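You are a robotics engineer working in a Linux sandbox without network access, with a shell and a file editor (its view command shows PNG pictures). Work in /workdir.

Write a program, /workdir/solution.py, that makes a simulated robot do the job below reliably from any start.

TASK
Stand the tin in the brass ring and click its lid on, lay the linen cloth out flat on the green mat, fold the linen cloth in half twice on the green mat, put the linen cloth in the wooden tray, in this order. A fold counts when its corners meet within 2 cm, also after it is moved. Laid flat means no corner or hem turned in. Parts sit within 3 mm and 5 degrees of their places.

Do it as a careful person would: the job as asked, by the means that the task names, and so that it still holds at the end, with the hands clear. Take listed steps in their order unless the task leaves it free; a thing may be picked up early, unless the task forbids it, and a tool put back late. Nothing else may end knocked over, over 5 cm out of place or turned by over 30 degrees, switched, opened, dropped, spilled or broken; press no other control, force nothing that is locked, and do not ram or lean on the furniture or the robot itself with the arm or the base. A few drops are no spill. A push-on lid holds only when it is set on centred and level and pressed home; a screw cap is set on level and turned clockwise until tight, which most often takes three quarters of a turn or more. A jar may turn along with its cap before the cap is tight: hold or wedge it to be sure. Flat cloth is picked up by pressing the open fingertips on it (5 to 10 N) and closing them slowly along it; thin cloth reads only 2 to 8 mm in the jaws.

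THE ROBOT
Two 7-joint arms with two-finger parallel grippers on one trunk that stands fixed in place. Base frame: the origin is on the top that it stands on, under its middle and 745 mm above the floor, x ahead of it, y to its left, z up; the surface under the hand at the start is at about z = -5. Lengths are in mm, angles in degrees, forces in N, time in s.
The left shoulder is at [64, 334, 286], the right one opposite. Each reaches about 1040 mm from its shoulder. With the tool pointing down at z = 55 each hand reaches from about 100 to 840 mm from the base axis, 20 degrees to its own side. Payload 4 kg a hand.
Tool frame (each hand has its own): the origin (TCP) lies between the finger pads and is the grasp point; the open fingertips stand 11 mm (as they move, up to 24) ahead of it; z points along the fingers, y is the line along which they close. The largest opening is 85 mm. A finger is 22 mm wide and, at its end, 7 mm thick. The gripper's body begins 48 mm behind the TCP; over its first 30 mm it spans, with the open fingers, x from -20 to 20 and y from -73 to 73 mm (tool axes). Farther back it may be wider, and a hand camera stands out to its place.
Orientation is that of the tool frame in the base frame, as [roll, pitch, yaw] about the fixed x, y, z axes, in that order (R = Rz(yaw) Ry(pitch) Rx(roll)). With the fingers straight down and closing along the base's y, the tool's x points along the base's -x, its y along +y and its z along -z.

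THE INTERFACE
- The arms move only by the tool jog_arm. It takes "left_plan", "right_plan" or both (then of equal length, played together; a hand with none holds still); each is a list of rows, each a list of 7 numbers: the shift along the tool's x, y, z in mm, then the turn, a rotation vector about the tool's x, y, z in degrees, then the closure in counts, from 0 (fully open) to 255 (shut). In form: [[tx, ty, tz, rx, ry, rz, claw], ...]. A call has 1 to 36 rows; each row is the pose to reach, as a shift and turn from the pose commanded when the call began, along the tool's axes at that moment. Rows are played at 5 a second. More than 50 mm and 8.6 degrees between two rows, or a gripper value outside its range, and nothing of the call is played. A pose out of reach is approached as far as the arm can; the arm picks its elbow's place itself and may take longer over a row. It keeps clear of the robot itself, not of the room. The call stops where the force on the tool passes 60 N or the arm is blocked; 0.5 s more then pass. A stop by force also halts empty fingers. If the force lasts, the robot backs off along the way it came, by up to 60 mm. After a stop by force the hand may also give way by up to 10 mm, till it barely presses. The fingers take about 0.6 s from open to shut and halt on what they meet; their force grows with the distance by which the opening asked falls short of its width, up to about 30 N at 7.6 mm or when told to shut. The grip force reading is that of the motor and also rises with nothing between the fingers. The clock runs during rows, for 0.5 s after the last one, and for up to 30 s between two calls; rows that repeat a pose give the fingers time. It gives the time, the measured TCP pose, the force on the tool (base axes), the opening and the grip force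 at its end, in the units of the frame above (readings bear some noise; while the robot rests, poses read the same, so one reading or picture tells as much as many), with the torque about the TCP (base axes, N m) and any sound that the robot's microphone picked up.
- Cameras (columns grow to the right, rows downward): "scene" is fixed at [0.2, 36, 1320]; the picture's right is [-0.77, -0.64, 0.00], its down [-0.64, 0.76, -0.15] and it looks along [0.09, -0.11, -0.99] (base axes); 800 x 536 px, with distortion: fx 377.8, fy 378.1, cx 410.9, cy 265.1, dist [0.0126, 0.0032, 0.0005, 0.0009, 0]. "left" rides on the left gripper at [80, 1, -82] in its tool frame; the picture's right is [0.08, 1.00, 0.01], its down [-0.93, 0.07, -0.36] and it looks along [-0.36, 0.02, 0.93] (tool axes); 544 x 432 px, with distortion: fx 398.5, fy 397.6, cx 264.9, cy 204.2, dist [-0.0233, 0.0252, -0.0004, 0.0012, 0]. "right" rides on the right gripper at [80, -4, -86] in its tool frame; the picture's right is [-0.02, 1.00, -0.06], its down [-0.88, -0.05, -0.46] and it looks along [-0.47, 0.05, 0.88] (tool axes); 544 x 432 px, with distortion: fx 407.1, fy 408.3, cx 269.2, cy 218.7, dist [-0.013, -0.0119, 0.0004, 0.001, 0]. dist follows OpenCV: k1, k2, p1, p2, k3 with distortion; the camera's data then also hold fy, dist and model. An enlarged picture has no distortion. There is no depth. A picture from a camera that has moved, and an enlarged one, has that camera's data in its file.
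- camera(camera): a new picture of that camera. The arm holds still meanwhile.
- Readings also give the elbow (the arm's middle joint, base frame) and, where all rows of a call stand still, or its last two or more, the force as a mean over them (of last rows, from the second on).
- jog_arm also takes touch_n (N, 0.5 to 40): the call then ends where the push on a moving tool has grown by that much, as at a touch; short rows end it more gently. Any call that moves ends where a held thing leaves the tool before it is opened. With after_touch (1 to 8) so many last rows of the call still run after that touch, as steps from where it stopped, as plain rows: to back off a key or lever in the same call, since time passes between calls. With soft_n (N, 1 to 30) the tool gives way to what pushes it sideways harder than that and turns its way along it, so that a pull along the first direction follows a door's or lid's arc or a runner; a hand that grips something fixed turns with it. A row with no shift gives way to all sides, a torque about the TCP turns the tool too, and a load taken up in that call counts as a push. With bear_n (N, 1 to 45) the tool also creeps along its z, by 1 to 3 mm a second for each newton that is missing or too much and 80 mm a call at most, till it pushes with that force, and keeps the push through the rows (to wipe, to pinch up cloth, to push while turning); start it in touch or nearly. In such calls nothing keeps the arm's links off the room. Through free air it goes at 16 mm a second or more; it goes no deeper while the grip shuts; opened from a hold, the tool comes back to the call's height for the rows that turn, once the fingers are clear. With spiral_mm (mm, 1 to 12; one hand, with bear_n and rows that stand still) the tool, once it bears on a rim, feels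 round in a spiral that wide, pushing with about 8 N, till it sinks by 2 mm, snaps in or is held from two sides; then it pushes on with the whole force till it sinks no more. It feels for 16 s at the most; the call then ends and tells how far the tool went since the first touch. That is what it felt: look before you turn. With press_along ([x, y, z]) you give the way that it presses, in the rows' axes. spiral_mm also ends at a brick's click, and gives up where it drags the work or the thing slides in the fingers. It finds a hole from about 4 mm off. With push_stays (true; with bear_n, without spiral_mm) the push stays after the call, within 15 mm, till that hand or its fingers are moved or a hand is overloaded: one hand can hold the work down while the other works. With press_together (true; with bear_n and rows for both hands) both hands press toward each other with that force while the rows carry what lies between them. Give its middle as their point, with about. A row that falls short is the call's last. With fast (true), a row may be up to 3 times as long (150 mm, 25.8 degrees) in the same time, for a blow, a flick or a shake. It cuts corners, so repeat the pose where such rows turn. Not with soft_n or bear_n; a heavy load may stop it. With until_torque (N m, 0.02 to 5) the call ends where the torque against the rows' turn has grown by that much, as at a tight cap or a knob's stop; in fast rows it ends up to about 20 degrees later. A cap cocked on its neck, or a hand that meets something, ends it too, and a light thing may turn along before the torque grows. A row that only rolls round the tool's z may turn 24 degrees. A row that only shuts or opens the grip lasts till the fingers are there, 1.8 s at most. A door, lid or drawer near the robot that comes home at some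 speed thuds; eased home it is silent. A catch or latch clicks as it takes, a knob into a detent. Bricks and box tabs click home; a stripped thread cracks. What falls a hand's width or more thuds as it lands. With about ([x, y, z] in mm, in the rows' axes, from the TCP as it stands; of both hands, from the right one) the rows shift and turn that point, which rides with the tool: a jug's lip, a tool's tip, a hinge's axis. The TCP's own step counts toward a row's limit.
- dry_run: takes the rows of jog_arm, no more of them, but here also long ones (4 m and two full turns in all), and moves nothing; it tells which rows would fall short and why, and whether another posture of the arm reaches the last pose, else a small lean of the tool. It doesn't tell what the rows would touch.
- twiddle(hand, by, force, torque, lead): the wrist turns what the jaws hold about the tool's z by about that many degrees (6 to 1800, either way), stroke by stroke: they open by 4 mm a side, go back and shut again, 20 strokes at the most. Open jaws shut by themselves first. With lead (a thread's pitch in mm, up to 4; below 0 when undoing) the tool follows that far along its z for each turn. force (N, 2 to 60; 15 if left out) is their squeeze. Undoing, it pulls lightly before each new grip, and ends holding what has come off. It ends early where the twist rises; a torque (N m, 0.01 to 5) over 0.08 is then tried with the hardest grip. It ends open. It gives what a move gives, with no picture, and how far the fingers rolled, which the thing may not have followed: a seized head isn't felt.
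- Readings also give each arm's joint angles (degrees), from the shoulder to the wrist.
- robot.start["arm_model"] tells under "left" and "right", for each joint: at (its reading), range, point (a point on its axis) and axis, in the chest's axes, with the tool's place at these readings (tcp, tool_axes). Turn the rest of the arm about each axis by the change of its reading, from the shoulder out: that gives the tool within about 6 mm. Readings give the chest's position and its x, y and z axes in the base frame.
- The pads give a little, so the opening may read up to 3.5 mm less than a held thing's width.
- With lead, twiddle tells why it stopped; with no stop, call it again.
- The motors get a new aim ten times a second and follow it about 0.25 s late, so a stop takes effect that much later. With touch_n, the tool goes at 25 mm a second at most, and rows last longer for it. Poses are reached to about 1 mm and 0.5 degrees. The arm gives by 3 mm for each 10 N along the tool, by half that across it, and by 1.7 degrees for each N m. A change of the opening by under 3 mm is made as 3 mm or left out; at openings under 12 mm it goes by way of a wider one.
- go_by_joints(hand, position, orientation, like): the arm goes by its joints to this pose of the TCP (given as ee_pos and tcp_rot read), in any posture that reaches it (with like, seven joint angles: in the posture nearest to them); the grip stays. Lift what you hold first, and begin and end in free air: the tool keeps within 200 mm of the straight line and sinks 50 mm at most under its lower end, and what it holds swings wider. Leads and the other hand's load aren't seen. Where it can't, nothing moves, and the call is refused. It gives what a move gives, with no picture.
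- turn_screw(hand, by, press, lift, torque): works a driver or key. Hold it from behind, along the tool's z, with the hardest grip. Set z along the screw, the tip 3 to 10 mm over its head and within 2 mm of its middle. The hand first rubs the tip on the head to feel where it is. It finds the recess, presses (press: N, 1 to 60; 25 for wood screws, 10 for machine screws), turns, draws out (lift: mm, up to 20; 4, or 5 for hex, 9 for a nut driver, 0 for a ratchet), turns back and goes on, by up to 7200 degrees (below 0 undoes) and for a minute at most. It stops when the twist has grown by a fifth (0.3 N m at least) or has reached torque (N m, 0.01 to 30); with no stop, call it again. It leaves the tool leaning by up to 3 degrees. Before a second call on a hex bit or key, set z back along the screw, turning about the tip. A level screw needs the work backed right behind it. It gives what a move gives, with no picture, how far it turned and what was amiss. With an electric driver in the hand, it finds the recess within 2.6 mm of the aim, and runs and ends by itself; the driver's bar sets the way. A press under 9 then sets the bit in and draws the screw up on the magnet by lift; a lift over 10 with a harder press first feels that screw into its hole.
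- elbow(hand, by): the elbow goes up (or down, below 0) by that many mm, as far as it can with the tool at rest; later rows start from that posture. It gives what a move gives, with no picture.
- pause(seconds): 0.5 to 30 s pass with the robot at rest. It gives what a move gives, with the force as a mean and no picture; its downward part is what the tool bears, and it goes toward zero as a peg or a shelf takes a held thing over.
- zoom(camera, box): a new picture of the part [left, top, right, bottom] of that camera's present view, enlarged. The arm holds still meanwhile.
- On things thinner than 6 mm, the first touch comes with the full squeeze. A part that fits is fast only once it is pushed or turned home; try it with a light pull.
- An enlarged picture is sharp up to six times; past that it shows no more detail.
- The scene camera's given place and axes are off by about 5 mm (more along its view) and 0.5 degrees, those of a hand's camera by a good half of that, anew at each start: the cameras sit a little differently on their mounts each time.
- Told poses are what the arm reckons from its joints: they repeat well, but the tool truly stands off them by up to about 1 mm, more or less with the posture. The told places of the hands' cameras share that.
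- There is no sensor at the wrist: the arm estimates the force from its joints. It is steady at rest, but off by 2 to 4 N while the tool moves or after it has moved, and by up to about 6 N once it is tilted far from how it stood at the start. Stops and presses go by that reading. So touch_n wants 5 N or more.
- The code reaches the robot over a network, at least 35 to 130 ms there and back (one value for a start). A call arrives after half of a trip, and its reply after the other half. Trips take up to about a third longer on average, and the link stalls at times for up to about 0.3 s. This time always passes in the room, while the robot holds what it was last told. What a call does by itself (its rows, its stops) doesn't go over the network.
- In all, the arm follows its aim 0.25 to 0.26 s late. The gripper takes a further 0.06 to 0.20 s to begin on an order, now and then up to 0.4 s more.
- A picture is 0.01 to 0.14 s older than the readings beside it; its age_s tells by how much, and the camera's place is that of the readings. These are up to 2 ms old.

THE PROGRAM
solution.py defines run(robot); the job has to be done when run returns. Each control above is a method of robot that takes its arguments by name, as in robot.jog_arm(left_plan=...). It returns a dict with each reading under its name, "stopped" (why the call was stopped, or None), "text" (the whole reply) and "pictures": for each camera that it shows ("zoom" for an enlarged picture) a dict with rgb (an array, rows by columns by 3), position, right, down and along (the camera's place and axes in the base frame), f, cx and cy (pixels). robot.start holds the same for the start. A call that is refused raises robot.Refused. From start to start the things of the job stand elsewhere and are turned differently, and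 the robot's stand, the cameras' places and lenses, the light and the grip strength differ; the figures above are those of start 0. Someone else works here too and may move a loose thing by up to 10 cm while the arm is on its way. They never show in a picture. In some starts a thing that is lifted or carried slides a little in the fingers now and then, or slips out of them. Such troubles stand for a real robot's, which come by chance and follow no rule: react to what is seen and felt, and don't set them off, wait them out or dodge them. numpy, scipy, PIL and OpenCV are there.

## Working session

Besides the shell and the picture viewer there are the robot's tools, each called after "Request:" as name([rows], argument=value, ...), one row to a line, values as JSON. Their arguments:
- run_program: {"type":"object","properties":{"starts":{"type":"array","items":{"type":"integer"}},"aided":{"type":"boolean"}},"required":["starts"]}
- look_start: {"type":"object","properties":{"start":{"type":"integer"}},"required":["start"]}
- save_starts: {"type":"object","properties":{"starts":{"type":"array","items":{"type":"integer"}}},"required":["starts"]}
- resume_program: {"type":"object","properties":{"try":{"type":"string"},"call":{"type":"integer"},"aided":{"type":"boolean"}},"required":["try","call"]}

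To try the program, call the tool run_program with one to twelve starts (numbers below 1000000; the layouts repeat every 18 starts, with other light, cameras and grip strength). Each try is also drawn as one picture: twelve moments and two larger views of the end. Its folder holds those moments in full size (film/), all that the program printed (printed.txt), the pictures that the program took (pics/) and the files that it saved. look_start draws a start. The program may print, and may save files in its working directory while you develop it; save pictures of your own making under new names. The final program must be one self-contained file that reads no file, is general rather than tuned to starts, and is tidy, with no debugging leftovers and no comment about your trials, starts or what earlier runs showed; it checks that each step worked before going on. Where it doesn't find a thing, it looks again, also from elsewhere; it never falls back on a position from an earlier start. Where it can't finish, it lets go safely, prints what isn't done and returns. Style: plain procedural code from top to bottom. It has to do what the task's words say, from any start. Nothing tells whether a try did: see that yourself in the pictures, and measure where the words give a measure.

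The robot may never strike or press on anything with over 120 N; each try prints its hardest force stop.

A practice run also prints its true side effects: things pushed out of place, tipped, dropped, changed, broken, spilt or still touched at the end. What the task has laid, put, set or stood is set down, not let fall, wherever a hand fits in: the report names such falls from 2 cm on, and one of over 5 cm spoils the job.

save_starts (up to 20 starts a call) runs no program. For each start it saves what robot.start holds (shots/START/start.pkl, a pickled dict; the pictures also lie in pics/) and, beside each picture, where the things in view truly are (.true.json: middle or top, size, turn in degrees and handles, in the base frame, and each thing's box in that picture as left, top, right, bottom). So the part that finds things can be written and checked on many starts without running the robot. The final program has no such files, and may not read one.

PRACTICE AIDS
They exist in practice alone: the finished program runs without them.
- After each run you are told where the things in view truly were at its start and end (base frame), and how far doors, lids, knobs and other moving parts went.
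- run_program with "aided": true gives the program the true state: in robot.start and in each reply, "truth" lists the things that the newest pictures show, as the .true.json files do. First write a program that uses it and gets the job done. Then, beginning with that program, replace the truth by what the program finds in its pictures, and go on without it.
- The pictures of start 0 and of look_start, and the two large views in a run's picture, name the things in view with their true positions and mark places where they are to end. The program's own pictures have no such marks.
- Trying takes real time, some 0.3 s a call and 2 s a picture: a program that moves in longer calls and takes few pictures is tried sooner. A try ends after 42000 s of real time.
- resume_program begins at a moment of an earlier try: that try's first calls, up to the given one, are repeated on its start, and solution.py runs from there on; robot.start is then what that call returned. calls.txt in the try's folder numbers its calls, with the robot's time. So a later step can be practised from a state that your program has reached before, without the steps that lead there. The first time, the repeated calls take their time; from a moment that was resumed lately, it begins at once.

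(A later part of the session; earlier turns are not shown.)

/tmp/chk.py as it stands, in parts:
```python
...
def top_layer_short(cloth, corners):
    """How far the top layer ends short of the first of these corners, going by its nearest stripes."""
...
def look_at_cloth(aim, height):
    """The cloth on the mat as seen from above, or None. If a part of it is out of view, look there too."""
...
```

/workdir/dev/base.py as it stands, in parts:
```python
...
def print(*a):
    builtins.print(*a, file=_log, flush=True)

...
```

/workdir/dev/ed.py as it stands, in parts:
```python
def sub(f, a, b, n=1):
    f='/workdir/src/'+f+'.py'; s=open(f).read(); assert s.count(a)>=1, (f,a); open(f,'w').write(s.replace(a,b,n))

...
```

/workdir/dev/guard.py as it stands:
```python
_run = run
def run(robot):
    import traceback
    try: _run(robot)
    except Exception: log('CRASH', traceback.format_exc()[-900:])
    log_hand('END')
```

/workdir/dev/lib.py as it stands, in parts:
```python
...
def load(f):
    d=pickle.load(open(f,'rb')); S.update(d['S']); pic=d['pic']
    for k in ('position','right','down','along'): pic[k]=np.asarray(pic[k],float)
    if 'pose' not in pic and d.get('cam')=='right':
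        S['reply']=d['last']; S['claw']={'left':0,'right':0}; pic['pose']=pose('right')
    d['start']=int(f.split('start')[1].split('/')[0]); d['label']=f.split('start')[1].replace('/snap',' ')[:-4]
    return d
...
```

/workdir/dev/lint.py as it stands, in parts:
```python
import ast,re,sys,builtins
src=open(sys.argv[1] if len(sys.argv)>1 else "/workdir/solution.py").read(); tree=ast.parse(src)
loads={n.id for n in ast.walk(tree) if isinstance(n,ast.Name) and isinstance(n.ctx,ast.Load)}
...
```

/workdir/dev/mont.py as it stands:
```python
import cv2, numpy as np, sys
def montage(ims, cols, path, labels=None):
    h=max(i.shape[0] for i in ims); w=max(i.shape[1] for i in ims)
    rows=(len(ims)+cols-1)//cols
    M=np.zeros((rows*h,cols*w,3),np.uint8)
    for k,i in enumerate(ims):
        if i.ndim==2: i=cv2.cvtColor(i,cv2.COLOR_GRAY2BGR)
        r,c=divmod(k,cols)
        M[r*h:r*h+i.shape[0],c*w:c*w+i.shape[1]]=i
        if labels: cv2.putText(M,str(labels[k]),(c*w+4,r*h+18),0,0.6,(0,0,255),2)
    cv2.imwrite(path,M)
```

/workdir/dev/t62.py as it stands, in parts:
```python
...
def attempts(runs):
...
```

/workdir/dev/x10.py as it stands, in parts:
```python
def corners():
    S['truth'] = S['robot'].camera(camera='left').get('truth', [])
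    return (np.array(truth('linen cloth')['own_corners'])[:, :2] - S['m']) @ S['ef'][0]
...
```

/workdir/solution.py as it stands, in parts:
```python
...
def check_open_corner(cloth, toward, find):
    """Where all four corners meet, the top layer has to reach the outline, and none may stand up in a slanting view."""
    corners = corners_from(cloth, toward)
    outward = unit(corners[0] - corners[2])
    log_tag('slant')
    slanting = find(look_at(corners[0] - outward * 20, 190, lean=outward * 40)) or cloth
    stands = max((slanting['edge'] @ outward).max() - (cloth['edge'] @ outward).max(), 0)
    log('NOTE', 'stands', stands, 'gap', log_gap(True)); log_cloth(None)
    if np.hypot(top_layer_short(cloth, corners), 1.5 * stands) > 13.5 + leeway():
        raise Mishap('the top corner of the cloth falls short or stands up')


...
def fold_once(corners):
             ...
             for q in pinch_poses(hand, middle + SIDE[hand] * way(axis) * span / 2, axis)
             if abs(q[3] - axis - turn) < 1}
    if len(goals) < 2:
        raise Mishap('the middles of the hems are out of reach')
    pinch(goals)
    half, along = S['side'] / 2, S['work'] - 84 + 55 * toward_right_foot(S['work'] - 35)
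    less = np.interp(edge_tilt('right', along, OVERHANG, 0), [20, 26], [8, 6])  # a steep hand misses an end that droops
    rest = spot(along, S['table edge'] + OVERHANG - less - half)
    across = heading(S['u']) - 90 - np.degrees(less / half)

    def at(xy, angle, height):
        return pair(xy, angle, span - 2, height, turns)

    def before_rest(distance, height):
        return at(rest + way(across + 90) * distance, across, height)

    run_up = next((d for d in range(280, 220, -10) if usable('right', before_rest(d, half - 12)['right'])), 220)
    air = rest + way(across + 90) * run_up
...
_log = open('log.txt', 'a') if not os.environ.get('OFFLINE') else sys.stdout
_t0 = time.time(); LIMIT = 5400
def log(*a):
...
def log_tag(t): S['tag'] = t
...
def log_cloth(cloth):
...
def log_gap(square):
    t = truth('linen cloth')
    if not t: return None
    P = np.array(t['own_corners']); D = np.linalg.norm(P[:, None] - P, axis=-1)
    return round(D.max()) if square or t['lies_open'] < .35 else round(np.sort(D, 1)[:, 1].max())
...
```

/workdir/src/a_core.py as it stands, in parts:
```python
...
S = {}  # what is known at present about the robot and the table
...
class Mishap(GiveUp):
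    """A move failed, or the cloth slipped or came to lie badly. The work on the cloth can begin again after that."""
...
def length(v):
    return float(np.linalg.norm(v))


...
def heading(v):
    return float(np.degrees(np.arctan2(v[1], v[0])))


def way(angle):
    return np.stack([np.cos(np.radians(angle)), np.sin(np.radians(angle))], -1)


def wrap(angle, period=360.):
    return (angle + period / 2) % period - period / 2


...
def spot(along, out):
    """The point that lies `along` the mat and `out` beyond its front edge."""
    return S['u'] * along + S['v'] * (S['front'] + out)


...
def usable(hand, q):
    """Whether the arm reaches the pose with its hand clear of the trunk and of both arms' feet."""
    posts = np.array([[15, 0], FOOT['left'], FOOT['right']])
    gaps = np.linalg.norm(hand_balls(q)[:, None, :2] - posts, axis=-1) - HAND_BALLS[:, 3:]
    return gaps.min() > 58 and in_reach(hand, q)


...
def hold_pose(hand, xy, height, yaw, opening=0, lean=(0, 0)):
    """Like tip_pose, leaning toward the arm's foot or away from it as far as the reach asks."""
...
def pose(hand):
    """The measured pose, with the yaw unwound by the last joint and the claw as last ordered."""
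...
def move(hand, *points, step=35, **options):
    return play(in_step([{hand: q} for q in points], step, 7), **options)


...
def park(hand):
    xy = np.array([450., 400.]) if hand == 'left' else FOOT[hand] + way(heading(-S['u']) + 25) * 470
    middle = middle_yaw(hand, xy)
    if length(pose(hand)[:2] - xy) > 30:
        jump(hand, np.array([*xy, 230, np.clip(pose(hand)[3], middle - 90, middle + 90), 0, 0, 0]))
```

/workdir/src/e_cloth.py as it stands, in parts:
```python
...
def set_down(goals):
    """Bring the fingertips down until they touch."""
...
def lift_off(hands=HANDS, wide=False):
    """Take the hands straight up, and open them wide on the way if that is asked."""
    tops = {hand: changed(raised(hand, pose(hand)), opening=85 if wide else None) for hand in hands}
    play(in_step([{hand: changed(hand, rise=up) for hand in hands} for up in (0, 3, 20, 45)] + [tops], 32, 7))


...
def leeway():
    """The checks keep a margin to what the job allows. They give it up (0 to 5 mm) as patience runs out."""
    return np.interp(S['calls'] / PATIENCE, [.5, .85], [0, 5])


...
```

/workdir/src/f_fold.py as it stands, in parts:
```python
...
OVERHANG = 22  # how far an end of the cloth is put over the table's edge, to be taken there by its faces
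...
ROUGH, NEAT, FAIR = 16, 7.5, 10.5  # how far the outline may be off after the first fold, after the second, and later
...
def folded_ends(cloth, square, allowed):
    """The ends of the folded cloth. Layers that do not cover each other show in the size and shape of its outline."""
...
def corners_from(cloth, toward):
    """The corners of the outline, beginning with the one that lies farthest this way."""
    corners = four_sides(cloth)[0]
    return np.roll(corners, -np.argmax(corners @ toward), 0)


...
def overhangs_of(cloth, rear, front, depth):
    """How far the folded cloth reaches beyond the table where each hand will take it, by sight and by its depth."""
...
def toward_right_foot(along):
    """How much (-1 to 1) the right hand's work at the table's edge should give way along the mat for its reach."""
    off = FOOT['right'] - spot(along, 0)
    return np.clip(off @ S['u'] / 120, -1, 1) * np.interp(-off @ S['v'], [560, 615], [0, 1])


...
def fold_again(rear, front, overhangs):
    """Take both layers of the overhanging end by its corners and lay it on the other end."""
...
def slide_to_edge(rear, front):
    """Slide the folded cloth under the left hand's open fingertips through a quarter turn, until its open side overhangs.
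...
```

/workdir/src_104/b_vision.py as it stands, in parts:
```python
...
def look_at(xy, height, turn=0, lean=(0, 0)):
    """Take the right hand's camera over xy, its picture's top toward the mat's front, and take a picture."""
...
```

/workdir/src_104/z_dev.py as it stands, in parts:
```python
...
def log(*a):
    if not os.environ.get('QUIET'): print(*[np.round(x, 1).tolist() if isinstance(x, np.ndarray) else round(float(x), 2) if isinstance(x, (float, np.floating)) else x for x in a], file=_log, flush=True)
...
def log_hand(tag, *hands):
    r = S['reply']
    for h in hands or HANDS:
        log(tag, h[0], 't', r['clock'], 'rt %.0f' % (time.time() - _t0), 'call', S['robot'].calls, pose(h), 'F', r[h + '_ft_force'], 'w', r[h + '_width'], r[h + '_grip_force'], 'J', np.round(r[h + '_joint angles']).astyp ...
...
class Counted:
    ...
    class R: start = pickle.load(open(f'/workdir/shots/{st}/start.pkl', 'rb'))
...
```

View /workdir/out/m1.png

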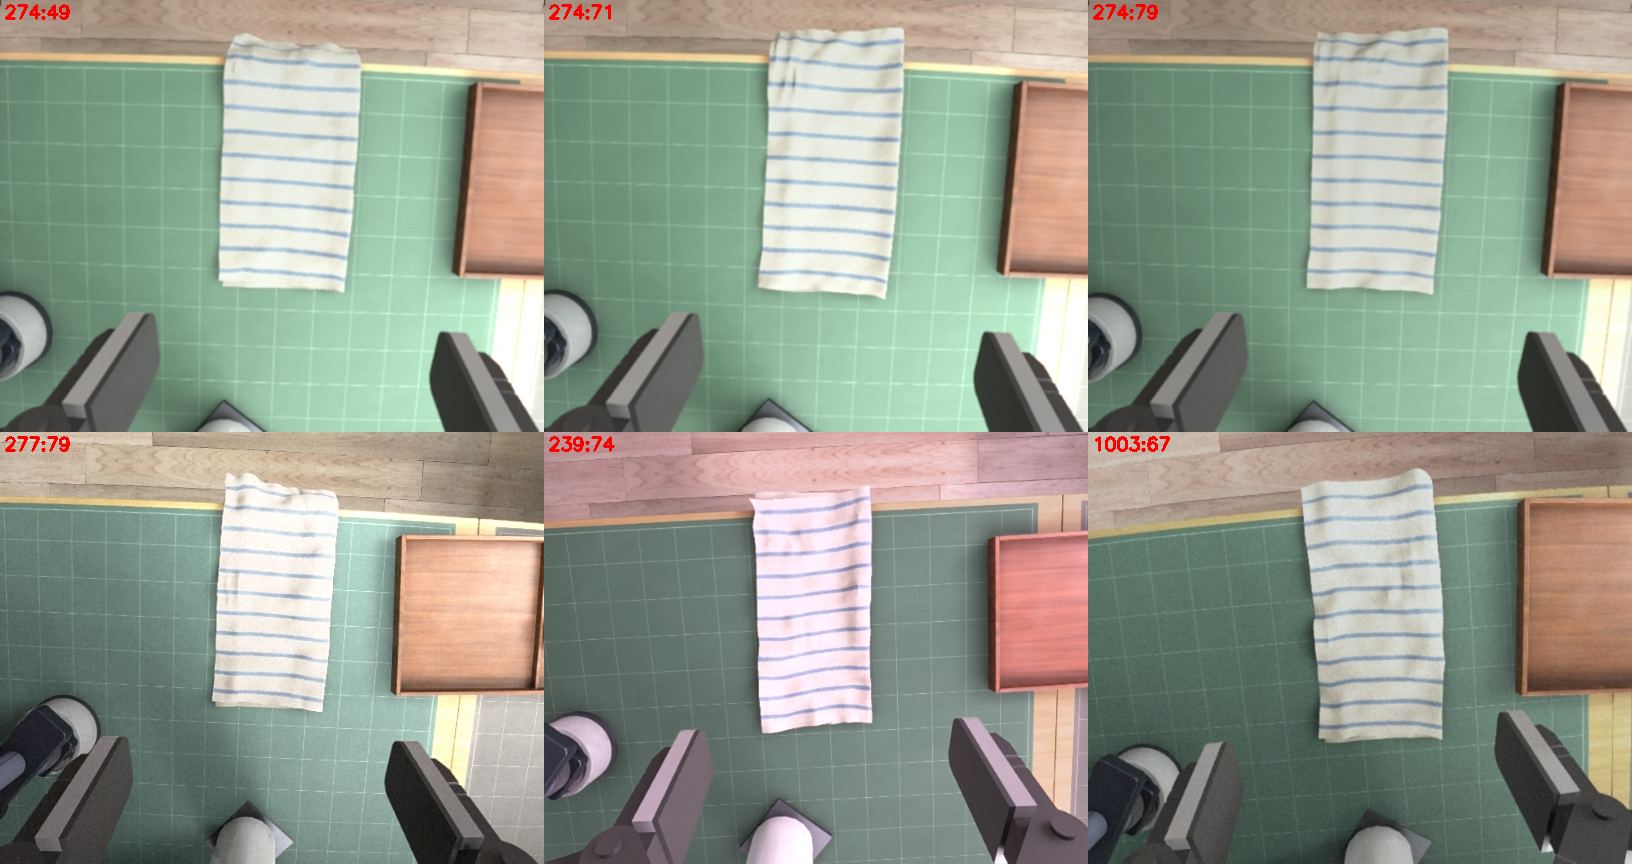

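```bash
cd /workdir; grep -l -i -E "pat_|def pat|press_down|press_corner" dev/*.py src_*/*.py | head
```

```text
dev/x90.py
```

```bash
cd /workdir; cat dev/x90.py; ls dev/x*.py | tr '\n' ' '; ls runs | sed 's/_.*//' | uniq | tail -30 | tr '\n' ' '; grep -l -i "pat" runs/09[0-9]*/log.txt runs/08[0-9]*/log.txt | head -20
```

```text
def run(robot):
    robot = Counted(robot); wake_up(robot)
    def see(tag):
        S['truth'] = robot.camera(camera='scene').get('truth', [])
        t = truth('linen cloth')
        if not t: S['truth'] = robot.camera(camera='right').get('truth', []); t = truth('linen cloth')
        P = np.array(t['own_corners']); D = np.linalg.norm(P[:, None] - P, axis=-1)
        print(tag, (P - S.get('P0', 0)).round().astype(int).tolist(), 'G %.1f' % D.max(), 'F', S['reply']['right_ft_force'][2])
        return P, t
    P, t = see('start'); S['z0'] = P[:, 2].min() - 1; S['P0'] = P[np.argmin(P[:, 2])]
    top = P[np.argmax(P[:, 2]), :2]; inward = unit(np.array(t['centre'][:2]) - top); print('inward', inward)
    see('start')
    yaw = middle_yaw('right', top); yaw += wrap(heading(inward) + 90 - yaw, 180)
    def pat(inset, press, wait=2):
        q = hold_pose('right', top + inward * inset, 3, yaw)
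        set_down({'right': q}); play({'right': [changed('right', rise=-press)] * wait}); see('  down'); lift_off(['right']); robot.pause(seconds=2); see('pat %d %d' % (inset, press))
    pat(6, 0); pat(6, 8, 15); pat(22, 8, 15); pat(38, 8, 15); pat(6, 8, 36)
    robot.camera(camera='right')
    robot.pause(seconds=30); see('later')
dev/x1.py dev/x10.py dev/x11.py dev/x12.py dev/x13.py dev/x14.py dev/x15.py dev/x16.py dev/x17.py dev/x18.py dev/x19.py dev/x2.py dev/x20.py dev/x21.py dev/x22.py dev/x23.py dev/x24.py dev/x25.py dev/x26.py dev/x27.py dev/x28.py dev/x29.py dev/x3.py dev/x30.py dev/x4.py dev/x5.py dev/x6.py dev/x7.py dev/x8.py dev/x9.py dev/x90.py 076 077 078 079 080 081 082 083 084 085 086 087 088 089 090 091 092 093 094 095 096 097 098 099 100 101 102 103 104 105 runs/090_start219/log.txt
runs/080_start185/log.txt
runs/084_start185/log.txt
runs/085_start185/log.txt
```

```bash
cd /workdir; for d in runs/09[1-9]* runs/103*; do echo "== $d"; cat $d/printed.txt 2>/dev/null | grep -v "  down" | cut -c1-140 | head -10; done
```

```text
== runs/091_start217
== runs/092_start217
== runs/093_start217
== runs/094_start217
== runs/095_start217
== runs/096_start217
== runs/097_start217
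== runs/098_start217
== runs/099_start217
== runs/103_start1009
start [[572, -145, -1], [571, -144, 5], [563, -150, 4], [568, -157, 17]] G 22.0 F -1.3
inward [-0.07974522 -0.99681528]
start [[0, 0, 0], [-1, 1, 6], [-9, -5, 5], [-4, -12, 18]] G 22.0 F -1.3
pat 6 0 [[-1, 0, 0], [-1, 1, 6], [-9, -5, 5], [-4, -12, 17]] G 21.0 F -0.1
pat 6 8 [[0, 0, 0], [0, 1, 6], [-8, -5, 5], [-4, -11, 17]] G 20.6 F 1.6
pat 22 8 [[0, 0, 0], [0, 1, 6], [-8, -4, 5], [-4, -11, 17]] G 20.6 F 1.3
pat 38 8 [[1, 1, 0], [1, 1, 6], [-8, -4, 5], [-3, -11, 17]] G 21.2 F -1.0
pat 6 8 [[1, 1, 0], [2, 2, 6], [-7, -4, 5], [-2, -11, 17]] G 21.0 F 0.2
later [[1, 1, 0], [2, 2, 6], [-7, -4, 5], [-2, -11, 17]] G 21.0 F 0.2
```

```bash
cd /workdir/dev; cat > t98.py <<'E'
from t62 import *
rows=[]
for a in attempts(['087','090','100','101','104','105']):
    s=a['stages']
    if len(s)>1:
        e=s[1]['ex']; sc=max(-e.min()-2,e.max(),s[1]['w']+2,s[1]['b']+1)
        P=s[1]['P']; G2=np.linalg.norm((P[:,None]-P)[...,:2],axis=-1).max()
        rows.append((sc,a['run'],a['st'],e.tolist(),s[1]['w'],s[1]['b'],s[1]['G'],round(G2),a['stands'][:1],a['end'][-10:], s[-1]['G'] if 'tray' in a else None))
for r in sorted(rows):
    if 6<=r[0]<=13: print(*r)
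E
python3 t98.py
```

```text
6.0 087 208 [4.0, -5.0, -5.0, 6.0] 3.0 5.0 19 16 [4.01]  16
6.0 090 202 [-2.0, 3.0, 1.0, 4.0] 2.0 5.0 15 8 [9.53]  11
6.0 090 202 [2.0, -1.0, -3.0, 4.0] 3.0 5.0 19 18 [4.92] o not meet 19
6.0 090 216 [-5.0, 0.0, 1.0, 5.0] 2.0 5.0 16 16 [0.62]  14
6.0 090 216 [-3.0, -4.0, 1.0, 2.0] 4.0 5.0 30 30 [] alls short None
6.0 090 219 [3.0, -2.0, 1.0, 1.0] 4.0 5.0 33 30 [6.13] o the jaws None
6.0 090 219 [4.0, 2.0, 2.0, 2.0] 3.0 5.0 21 18 [] alls short None
6.0 100 228 [3.0, 3.0, -0.0, 4.0] 2.0 5.0 28 12 [9.78]  22
6.0 100 229 [-4.0, -2.0, 2.0, 3.0] 2.0 5.0 14 8 [3.15]  15
6.0 100 232 [3.0, -1.0, 5.0, 5.0] 4.0 5.0 17 11 [6.06]  13
6.0 101 234 [0.0, -6.0, 2.0, 3.0] 3.0 5.0 9 9 [1.11]  8
6.0 101 238 [4.0, -2.0, 2.0, 5.0] 3.0 5.0 19 15 [6.58]  15
6.0 101 246 [4.0, -3.0, -1.0, 3.0] 2.0 5.0 23 23 [-1.8] o not meet 110
6.0 101 249 [5.0, -0.0, -4.0, 4.0] 3.0 5.0 16 11 [7.67]  14
6.0 101 250 [1.0, 1.0, 2.0, 1.0] 3.0 5.0 18 17 [7.03]  14
6.0 104 266 [4.0, 4.0, 1.0, 2.0] 2.0 5.0 22 21 [] alls short None
6.0 104 268 [-3.0, -4.0, -3.0, 2.0] 4.0 5.0 22 22 [-0.33]  21
6.0 104 271 [1.0, -2.0, 0.0, 6.0] 2.0 4.0 9 4 [2.37]  11
6.0 105 273 [0.0, -8.0, -1.0, 0.0] 2.0 4.0 15 14 [3.66]  15
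6.0 105 274 [2.0, 1.0, 1.0, 4.0] 2.0 5.0 13 11 [9.6]  stands up None
6.0 105 278 [3.0, 0.0, 2.0, 6.0] 3.0 3.0 23 10 [7.14]  19
6.0 105 278 [5.0, -3.0, 0.0, 4.0] 4.0 4.0 20 17 [4.68]  stands up None
6.0 105 281 [6.0, 0.0, -1.0, 5.0] 2.0 4.0 23 18 [12.09]  stands up None
7.0 087 198 [-1.0, 4.0, 7.0, 4.0] 4.0 5.0 25 19 [10.58]  19
7.0 087 199 [4.0, 1.0, 0.0, 1.0] 3.0 6.0 17 8 [7.9]  14
7.0 087 206 [1.0, -1.0, -4.0, 3.0] 5.0 5.0 32 32 [2.62]  31
7.0 087 207 [-0.0, 2.0, 5.0, 6.0] 5.0 6.0 20 18 [6.67]  18
7.0 090 210 [5.0, 2.0, 3.0, 6.0] 5.0 6.0 15 15 [2.76]  13
7.0 090 212 [3.0, 0.0, -5.0, 1.0] 3.0 6.0 9 9 [3.54]  8
7.0 090 213 [2.0, -5.0, -1.0, 1.0] 5.0 4.0 15 14 [-0.11]  18
7.0 090 214 [3.0, -5.0, -0.0, 6.0] 5.0 5.0 13 4 [5.9]  9
7.0 090 217 [2.0, -9.0, -0.0, 3.0] 2.0 4.0 34 29 [0.27]  28
7.0 100 222 [5.0, -1.0, -1.0, 7.0] 2.0 4.0 13 8 [2.23]  13
7.0 100 225 [6.0, -3.0, -2.0, 3.0] 5.0 4.0 16 15 [2.14]  15
7.0 100 230 [0.0, -3.0, 3.0, 1.0] 4.0 6.0 14 14 [1.68]  14
7.0 101 239 [5.0, 4.0, 0.0, 7.0] 5.0 4.0 27 22 [8.56]  stands up None
7.0 104 265 [1.0, 6.0, 1.0, 3.0] 5.0 5.0 14 13 [5.55]  12
7.0 104 1002 [7.0, 1.0, -3.0, 2.0] 3.0 4.0 16 13 [3.54]  11
7.0 105 275 [3.0, 0.0, 3.0, 7.0] 3.0 4.0 18 18 [0.35]  9
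7.0 105 277 [3.0, -1.0, 4.0, 7.0] 2.0 5.0 18 12 [10.69]  stands up None
8.0 087 199 [1.0, -1.0, 4.0, 5.0] 6.0 4.0 27 26 [] o not meet None
8.0 090 219 [5.0, 4.0, 2.0, 3.0] 5.0 7.0 17 15 [] o not meet None
8.0 100 225 [2.0, 2.0, 3.0, 8.0] 2.0 5.0 17 16 [] o not meet None
8.0 101 246 [2.0, -10.0, 0.0, 5.0] 3.0 4.0 12 13 [] o not meet None
8.0 104 257 [8.0, -3.0, 1.0, 8.0] 4.0 6.0 18 13 [] o not meet None
8.0 104 260 [-2.0, 0.0, 2.0, 8.0] 3.0 3.0 17 14 [] o not meet None
8.0 105 276 [2.0, -2.0, 1.0, 8.0] 4.0 3.0 11 12 [] o not meet None
8.0 105 280 [6.0, -3.0, -0.0, 6.0] 6.0 4.0 9 9 [] o not meet None
8.0 105 280 [6.0, -2.0, 0.0, 8.0] 4.0 4.0 16 13 [] o not meet None
9.0 090 211 [-2.0, 2.0, 1.0, -6.0] 7.0 4.0 10 11 [] o not meet None
9.0 090 218 [4.0, 3.0, -2.0, 4.0] 7.0 6.0 13 11 [] o not meet None
9.0 100 222 [4.0, 9.0, 2.0, 3.0] 7.0 5.0 19 18 [] o not meet None
9.0 100 231 [1.0, 4.0, 6.0, 1.0] 7.0 7.0 17 17 [] o not meet None
9.0 101 239 [2.0, 3.0, 0.0, 9.0] 2.0 6.0 29 27 [] o not meet None
9.0 105 274 [9.0, 2.0, -4.0, 3.0] 2.0 3.0 16 13 [] o not meet None
10.0 090 202 [10.0, -3.0, -5.0, 1.0] 3.0 6.0 15 12 [] o not meet None
10.0 101 239 [8.0, 0.0, 4.0, 5.0] 8.0 7.0 13 14 [] o not meet None
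10.0 104 266 [6.0, -1.0, -10.0, -1.0] 5.0 9.0 13 11 [] o not meet None
10.0 104 266 [7.0, -1.0, 10.0, 6.0] 6.0 9.0 26 25 [] o not meet None
10.0 104 1003 [5.0, 9.0, 3.0, 4.0] 5.0 9.0 26 21 [] o not meet None
11.0 101 244 [6.0, 1.0, 3.0, 11.0] 4.0 5.0 18 18 [] o not meet None
11.0 104 253 [3.0, -1.0, 0.0, 6.0] 9.0 8.0 19 17 [] o not meet None
11.0 104 260 [7.0, 2.0, -0.0, 6.0] 9.0 7.0 20 19 [] o not meet None
12.0 104 253 [12.0, -3.0, 4.0, 7.0] 3.0 3.0 17 17 [] o not meet None
```

```bash
cd /workdir; cp -r src src_105; cd dev; cat ed.py; cat > e49.py <<'E'
from ed import sub, between
F='f_fold'
sub(F, """ROUGH, NEAT, FAIR = 16, 7.5, 10.5  # how far the outline may be off after the first fold, after the second, and later
""", """ROUGH, NEAT = 16, 10  # how far the outline may be off after the first fold, and after the second
""")
sub(F, """def fold_once(corners):
    \"\"\"Lift the cloth by the middles of two opposite hems and lay it across the mat, one end over the table's edge.\"\"\"
""", """def push_cloth(middle, first, goal, ahead):
    \"\"\"Slide the folded cloth's middle to the goal, and turn the side that faces the `first` heading to the front.

    The left hand's open fingertips press on it so far ahead of its middle, and all layers go along.
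    \"\"\"
    def at(t, height=0):
        angle = first + (heading(S['u']) - 90 - first) * min(1, 1.3 * t)
        return hold_pose('left', middle + (goal - middle) * t + way(angle) * ahead, height, angle, 85)

    park('right')
    set_down({'left': at(0)})
    level = pose('left')[2] - at(0)[2] - 1
    if move('left', *(at(t, level) for t in np.linspace(0, 1, 20)), step=9):
        raise Mishap('a move with the cloth was stopped')
    log_hand('pushed %.1f' % level, 'left')
    lift_off(['left'])


def fold_once(corners):
    \"\"\"Lift the cloth by the middles of two opposite hems and lay it across the mat. Returns where its middle lies.\"\"\"
""")
sub(F, """    cloth = look_at_cloth(rest + S['u'] * 65 + S['v'] * 15, 500)
    rear, front = folded_ends(cloth, False, ROUGH)
    if top_layer_short(cloth, corners_from(cloth, S['u'] - S['v'])) > 9 + 2 * leeway():
        raise Mishap('the top layer of the cloth falls short')
    return rear, front, overhangs_of(cloth, rear, front, S['side'])
""", """    return rest + S['u'] * half / 2


def set_at_edge(middle):
    \"\"\"Check the first fold, and slide the cloth until its end overhangs the table. Returns its ends and overhangs.\"\"\"
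    for _ in range(3):
        cloth = look_at_cloth(middle - S['u'] * 20 + S['v'] * 15, 500)
        rear, front = folded_ends(cloth, False, ROUGH)
        if top_layer_short(cloth, corners_from(cloth, S['u'] - S['v'])) > 9 + 2 * leeway():
            raise Mishap('the top layer of the cloth falls short')
        overhangs = overhangs_of(cloth, rear, front, S['side'])
        missing = OVERHANG - overhangs - [0, 4]
        if np.abs(missing).max() < 10:
            return rear, front, overhangs
        log('NOTE', 'push', missing)
        push_cloth(middle, heading(S['u']) - 90, middle + S['v'] * missing.mean(), 120 * np.sign(missing.mean()))
    raise Mishap('the end of the cloth does not lie at the table\\'s edge')
""")
sub(F, """    if np.abs(overhangs - OVERHANG + [0, 4]).max() > 10:
        raise Mishap('the end of the cloth does not lie at the table\\'s edge')
""", "")
sub(F, """    \"\"\"Slide the folded cloth under the left hand's open fingertips through a quarter turn, until its open side overhangs.
""", """    \"\"\"Slide the folded cloth through a quarter turn, until its open side overhangs the table.
""")
sub(F, """    goal = spot(along, S['table edge'] + OVERHANG - half / 2)

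    def at(t, height=0):
        angle = first + (last - first) * min(1, 1.3 * t)
        return hold_pose('left', middle + (goal - middle) * t + way(angle) * 30, height, angle, 85)

    for _ in range(3):
        park('right')
        set_down({'left': at(0)})
        level = pose('left')[2] - at(0)[2] - 1
        if move('left', *(at(t, level) for t in np.linspace(0, 1, 20)), step=9):
            break
        log_hand('pushed %.1f' % level, 'left')
        lift_off(['left'])
        cloth = look_at_cloth(goal, 380)
        rear, front = folded_ends(cloth, False, FAIR)
""", """    goal = spot(along, S['table edge'] + OVERHANG - half / 2)
    for _ in range(3):
        push_cloth(middle, first, goal, 30)
        cloth = look_at_cloth(goal, 380)
        rear, front = folded_ends(cloth, False, NEAT)
""")
sub(F, "folded_ends(cloth, True, FAIR)", "folded_ends(cloth, True, NEAT)")
sub(F, """    front, overhangs = slide_to_edge(*fold_again(*fold_once(corners)))
""", """    middle = fold_once(corners)
    rear, front = fold_again(*set_at_edge(middle))
    front, overhangs = slide_to_edge(rear, front)
""")
E
python3 e49.py; grep -n FAIR ../src/*.py; cat b.sh; cat x30.py | head -20; grep -n "snap 49 \|snap 79 " ../runs/105_start274/log.txt; sed -n 405,414p ../runs/105_start274/calls.txt
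```

```text
def sub(f, a, b, n=1):
    f='/workdir/src/'+f+'.py'; s=open(f).read(); assert s.count(a)>=1, (f,a); open(f,'w').write(s.replace(a,b,n))

def between(f,a,b,new):
    f='/workdir/src/'+f+'.py'; s=open(f).read(); i=s.index(a); j=s.index(b,i) if b else len(s); open(f,'w').write(s[:i]+new+s[j:])
#!/bin/sh
# usage: b.sh xN state args
cd /workdir; (cat src/*.py; echo "STATE='/workdir/runs/$2.pkl'; ARGS=($3,)"; cat dev/$1.py dev/guard.py) > solution.py
def variant():
    n = len([d for d in os.listdir('/workdir/runs') if d[:3].isdigit() and int(d[:3]) >= ARGS[0] and os.path.exists('/workdir/runs/%s/film.png' % d)])
    V = eval(open('/workdir/dev/variants.txt').read())[n]; log('VARIANT', V); return V
def see(tag):
    log('AT', tag); log_zoom((tip_place(pose('left')) + tip_place(pose('right'))) / 2 + S['u'] * 50, 230, 60)
def run(robot):
    V = variant()
    resume(robot, '/workdir/runs/%s.pkl' % V['s']); S['leeway'] = 99; S['side'] = 338
    log_cloth(None); log('down l')
    L, R = tip_place(pose('left')), tip_place(pose('right'))
    air, span = (L + R) / 2, length(L - R); across = heading(S['u']) - 90 + wrap(heading(L - R) - heading(S['u']) + 90)
    rest = air - way(across + 90) * 215 - S['v'] * 25
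    def at(d, v, height, turn=0):
        left = rest + way(across + 90) * d + S['v'] * v + way(across) * span / 2
        return pair(left - way(across + turn) * span / 2, across + turn, span, height, (0, 180))
    see('air')
    for path in eval(V['p'], {'h': 169}):
        carry([at(*p) for p in path], V.get('step', 18)); see(path[-1])
        if V.get('peek'): log_peek('left')
    let_go(across)
299:  snap 49 cloth call 411 t 1100.1
546:  snap 79 cloth call 752 t 2059.3
405 1089.6 s jog_arm
406 1091.7 s jog_arm
407 1095.1 s go_by_joints
408 1096.5 s jog_arm
409 1098.8 s go_by_joints
410 1100.1 s jog_arm
411 1100.2 s camera
412 1103.9 s go_by_joints
413 1107.3 s go_by_joints
414 1107.3 s camera
```

```bash
cd /workdir/dev; cat > t99.py <<'E'
from t62 import *
A=[]
for a in attempts(['087','090','100','101','104','105']):
    s=a['stages']
    if len(s)>1 and s[1]['G']<40 and a['flat'][0]>.9:
        P=s[0]['P']; o=np.argsort(P[:,1]); R,F=o[:2],o[2:]; P0=a['flat'][1]
        F=F[np.argsort(P0[F,1])]; R=R[np.argsort(-P0[R,1])]; I=np.r_[R,F]; Q=s[1]['P'][I]
        T=s[-1]['P'][I] if 'tray' in a and len(s)>a['tray'] and s[-1]['G']<40 else Q*np.nan
        A.append([*P0[I,2],*P[I,2],*Q[:,2],T[3,2]-T[:,2].min(),s[1]['G'],a['st']])
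A=np.array(A); np.set_printoptions(linewidth=200,suppress=True,precision=2)
print(len(A)); print(np.nanmean(A,0)); print(np.corrcoef(A[:,:12].T)[11])
for r in A[np.argsort(-A[:,11])][:32]: print(r[:4],r[4:8],r[8:12],r[12:])
X=np.c_[A[:,:4],np.ones(len(A))]; w=np.linalg.lstsq(X,A[:,11],rcond=None)[0]; print(w,(X@w-A[:,11]).std(),A[:,11].std())
E
python3 t99.py; sed -n '/^def look_at(/,/^def /p' ../src/b_vision.py
```

```text
79
[  3.29   3.16   2.85   2.75   2.35   5.68   2.24  -3.7    1.27   3.91   7.46  10.48   7.76  16.8  265.37]
[-0.05  0.18  0.23  0.64  0.17  0.14  0.24 -0.15  0.22  0.32  0.54  1.  ]
[ 1.  0. 12. 11.] [ 0.  0. 12. -2.] [ 0.  1.  3. 25.] [ 20.  28. 228.]
[ 0.  0.  6. 11.] [ 2.  0.  5. -7.] [ 3.  3. 12. 25.] [ nan  24. 281.]
[ 2.  9.  1. 16.] [ 1.  5.  3. -9.] [ 1.  1.  8. 22.] [ 17.  23. 278.]
[0. 2. 6. 7.] [ 4.  8.  7. -8.] [ 2.  6. 18. 21.] [ 13.  25. 198.]
[ 0.  2.  3. 11.] [  1.   1.   2. -15.] [ 2.  4.  7. 21.] [ 14.  25. 209.]
[1. 5. 1. 2.] [ 9. 11. 11.  7.] [ 7. 13. 12. 17.] [ nan  18. 244.]
[6. 2. 4. 5.] [0. 5. 8. 3.] [ 0.  3. 18. 16.] [ nan  27. 239.]
[1. 2. 1. 9.] [  1.   3.   1. -10.] [ 1.  3.  4. 16.] [ 12.  16. 272.]
[2. 6. 0. 2.] [ 0.  8.  2. -8.] [ 0.  8. 12. 16.] [ nan  17. 260.]
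[ 7. 11.  0.  2.] [ 3. 22.  2.  1.] [ 0. 14. 20. 16.] [ nan  23. 281.]
[ 3.  1. 14.  1.] [ 5.  7. 18.  3.] [ 1.  4.  1. 16.] [  nan   26. 1003.]
[6. 7. 3. 1.] [ 7. 10.  0. -3.] [ 3.  4. 10. 16.] [  8.  17. 232.]
[5. 7. 8. 1.] [ 2. 10.  9.  4.] [ 1. 18. 18. 16.] [ nan  18. 277.]
[0. 0. 6. 0.] [ 3.  4.  3. -1.] [ 0.  2. 13. 15.] [ nan  18. 257.]
[0. 6. 5. 1.] [16. 19.  4. -5.] [ 4. 11. 13. 15.] [ nan  29. 239.]
[1. 2. 2. 8.] [  4.   3.   1. -11.] [ 3.  2. 11. 15.] [ nan  16. 280.]
[ 1. 10.  3.  6.] [ 6. 12.  8. -2.] [ 4.  7.  8. 14.] [ nan  13. 266.]
[10.  1.  1.  3.] [ 1.  1. -2. -3.] [ 1.  1.  8. 14.] [ 12.  16. 236.]
[0. 3. 0. 5.] [ 2.  3.  2. -7.] [ 1.  5. 12. 14.] [ 11.  19. 238.]
[ 1. 16.  1.  8.] [  6.  20.  -2. -13.] [ 2. 14. 16. 14.] [ nan  27. 262.]
[5. 1. 1. 1.] [ 1.  4.  1. -3.] [ 1.  2. 13. 13.] [  8.  16. 249.]
[2. 8. 1. 6.] [ 3. 11. -1. -8.] [ 2.  4.  7. 13.] [ nan  17. 225.]
[ 2.  1.  4. 13.] [  1.   1.  -1. -13.] [ 1.  1.  5. 12.] [ 12.  14. 229.]
[1. 5. 5. 1.] [ 1.  2.  5. -1.] [ 1.  3. 10. 12.] [  8.  19. 208.]
[8. 0. 2. 0.] [ 4.  6.  4. -6.] [ 2.  2.  6. 12.] [ 10.  14. 265.]
[1. 1. 6. 2.] [11. 10.  6.  2.] [ 1.  1.  7. 12.] [ 10.  12. 264.]
[17.  1.  4.  1.] [1. 3. 4. 0.] [ 1.  5. 11. 12.] [  9.  13. 274.]
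[11.  2.  7.  1.] [1. 8. 4. 1.] [ 1.  7.  7. 12.] [  9.  16. 225.]
[0. 0. 2. 0.] [ 0.  2.  2. -6.] [ 0.  4.  4. 12.] [ nan  20. 260.]
[0. 8. 2. 4.] [  1.  10.   1. -11.] [ 2.  9.  7. 12.] [ nan  19. 222.]
[1. 1. 1. 1.] [ 8.  9.  0. -4.] [ 5.  6.  8. 11.] [ nan  17. 231.]
[0. 9. 0. 7.] [ 0. 10.  2. -4.] [ 0.  9.  6. 11.] [ 11.  13. 222.]
[0.07 0.19 0.36 0.91 6.11] 3.541006290815721 4.9115229005239724
def look_at(xy, height, turn=0, lean=(0, 0)):
    """Take the right hand's camera over xy, its picture's top toward the mat's front, and take a picture."""
    for extra in (0, -20, 20, -45, 45, -90):
        q = view_pose(xy, height, heading(-S['v']) % 360 + turn + extra, lean)
        if q is not None:
            if length((pose('right') - q)[:6]) > 3 or S['claw']['right']:
                jump('right', q)
            return snap()
    raise GiveUp('the camera cannot be taken to where it has to look')


def project(picture, points):
```

```bash
cd /workdir/dev; cat lib.py; cat > t100.py <<'E'
import glob,pickle
from lib import *
seen=set()
for d in sorted(glob.glob('/workdir/runs/10[0145]_start*'),reverse=True):
    st=int(d.split('start')[1]); fs=sorted(glob.glob(d+'/snap2*.pkl'))
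    if st%18 in seen or not fs: continue
    s=pickle.load(open(fs[-1],'rb'))['S']
    if 'table edge' not in s: continue
    seen.add(st%18); S.update(s)
    along=S['work']-84+55*toward_right_foot(S['work']-35); mid=spot(along+84,S['table edge']+OVERHANG-7-169); a=heading(S['u'])-90
    print(st%18,[(bool(usable('left',q)),int(length(q[4:6]))) for d in (-120,-150,120,140) for q in [hold_pose('left',mid+S['v']*d,0,a,85)]], round(wrap(heading(S['v'])-a),1))
E
python3 t100.py | sort -n
```

```text
import os,glob,json,sys
os.environ['OFFLINE']='1'
sys.path.insert(0,'/workdir/dev')
from mont import montage
for _f in sorted(glob.glob('/workdir/src/*.py')): exec(compile(open(_f).read(),_f,'exec'))
def things(st):
    return sum([json.load(open(f'/workdir/shots/{st%18}/pics/000_{c}.true.json'))['things'] for c in('scene','left','right')],[])+[dict(name='green mat',top=[240,153,-4],size=[960,680],yaw=102)]
def thing(st,name,key='centre'): return [t for t in things(st) if t['name']==name and key in t][0]
def load(f):
    d=pickle.load(open(f,'rb')); S.update(d['S']); pic=d['pic']
    for k in ('position','right','down','along'): pic[k]=np.asarray(pic[k],float)
    if 'pose' not in pic and d.get('cam')=='right':
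        S['reply']=d['last']; S['claw']={'left':0,'right':0}; pic['pose']=pose('right')
    d['start']=int(f.split('start')[1].split('/')[0]); d['label']=f.split('start')[1].replace('/snap',' ')[:-4]
    return d
def snaps(pat,tags=None):
    for f in sorted(glob.glob(f'/workdir/runs/{pat}/snap*.pkl')):
        d=load(f)
        if tags is None or d['tag'] in tags.split(','): yield d
def bgr(view): return np.uint8(np.clip(np.exp(view['colour'])-8,0,255))[...,::-1].copy()
_fc=find_cloth
def find_cloth(pic,middle=None): return _fc(pic if middle is None else mat_view(pic))
0 [(True, 0), (True, 0), (True, 0), (True, 0)] 0.0
1 [(True, 0), (True, 0), (True, 0), (True, 0)] 0.0
2 [(True, 0), (True, 0), (True, 0), (True, 0)] 0.0
3 [(True, 0), (True, 0), (True, 0), (True, 0)] 0.0
4 [(True, 0), (True, 0), (True, 0), (True, 0)] 0.0
5 [(True, 0), (True, 0), (True, 0), (True, 0)] 0.0
6 [(True, 0), (True, 0), (True, 0), (True, 0)] 0.0
7 [(True, 0), (True, 0), (True, 0), (True, 0)] 0.0
8 [(True, 0), (True, 0), (True, 0), (True, 0)] 0.0
9 [(True, 0), (True, 0), (True, 0), (True, 0)] 0.0
10 [(True, 0), (False, 0), (True, 0), (True, 0)] 0.0
11 [(True, 0), (True, 0), (True, 0), (True, 0)] 0.0
12 [(True, 0), (False, 0), (True, 0), (True, 0)] 0.0
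13 [(True, 0), (False, 0), (True, 0), (True, 0)] 0.0
14 [(True, 0), (True, 0), (True, 0), (True, 0)] 0.0
15 [(True, 0), (True, 0), (True, 0), (True, 0)] 0.0
16 [(True, 0), (True, 0), (True, 0), (True, 0)] 0.0
17 [(True, 0), (True, 0), (True, 0), (True, 0)] 0.0
```

```bash
cd /workdir/dev; cat > e50.py <<'E'
from ed import sub, between
sub('f_fold', "push_cloth(middle, heading(S['u']) - 90, middle + S['v'] * missing.mean(), 120 * np.sign(missing.mean()))", "push_cloth(middle - S['v'] * missing.mean(), heading(S['u']) - 90, middle, 120 * np.sign(missing.mean()))")
E
python3 e50.py; cd ..; cat src/*.py dev/guard.py > solution.py; python3 - <<'E'
s=open('/workdir/solution.py').read()
a="""    across = heading(S['u']) - 90 - np.degrees(less / half)
"""
s=s.replace(a,a+"""    forced = 0 if 'forced' in S else [20, 20, -14, 0][int(abs(S['work']) * 100) % 4]; S['forced'] = 1; rest = rest + S['v'] * forced; log('NOTE', 'forced', forced)
""")
s=s.replace("    return rest + S['u'] * half / 2","    return rest + S['u'] * half / 2 - S['v'] * forced")
a="""    log('NOTE', 'stands', stands, 'gap', log_gap(True)); log_cloth(None)
"""
s=s.replace(a,a+"""    if find is not find_cloth_in_bay:
        with suppress(GiveUp):
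            log_tag('low'); low = find(look_at(corners[0] - outward * 20, 170, lean=outward * 55)) or cloth
            log('NOTE', 'low', (low['edge'] @ outward).max() - (cloth['edge'] @ outward).max())
""")
s=s.replace('LIMIT = 5400','LIMIT = 4800')
open('/workdir/solution.py','w').write(s); import ast; ast.parse(s)
E
sed -n '/^def view_pose(/,/^def /p' src/b_vision.py
```

```text
def view_pose(xy, height, yaw, lean):
    """A pose of the right hand whose camera looks at xy from above, with about this lean, or None."""
    mount = S['mount']
    ray = unit(mount['along'] - .12 * mount['down'])
    q = np.array([0, 0, 0, yaw, 0, 0, 0.])
    aim = tool_axes(q) @ ray
    upright = -unit(aim[:2]) * np.degrees(np.arccos(-aim[2]))
    for slant in (0, 4, -4, 8, -8, 12, -12, 16, -16, 20, -20, 25, -25, 30):
        q[4:6] = upright + lean + unit(xy - FOOT['right']) * slant
        aim = tool_axes(q) @ ray
        q[:3] = lifted(xy, S['z0']) + aim * height / aim[2] - tool_axes(q) @ mount['position']
        if in_reach('right', q):
            return q
    return None


def look_at(xy, height, turn=0, lean=(0, 0)):
```

```bash
cd /workdir; sed -i 's/outward \* 20, 170, lean=outward \* 55/outward * 20, 210, lean=outward * 55/' solution.py; grep -c "210, lean" solution.py
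```

```text
1
```

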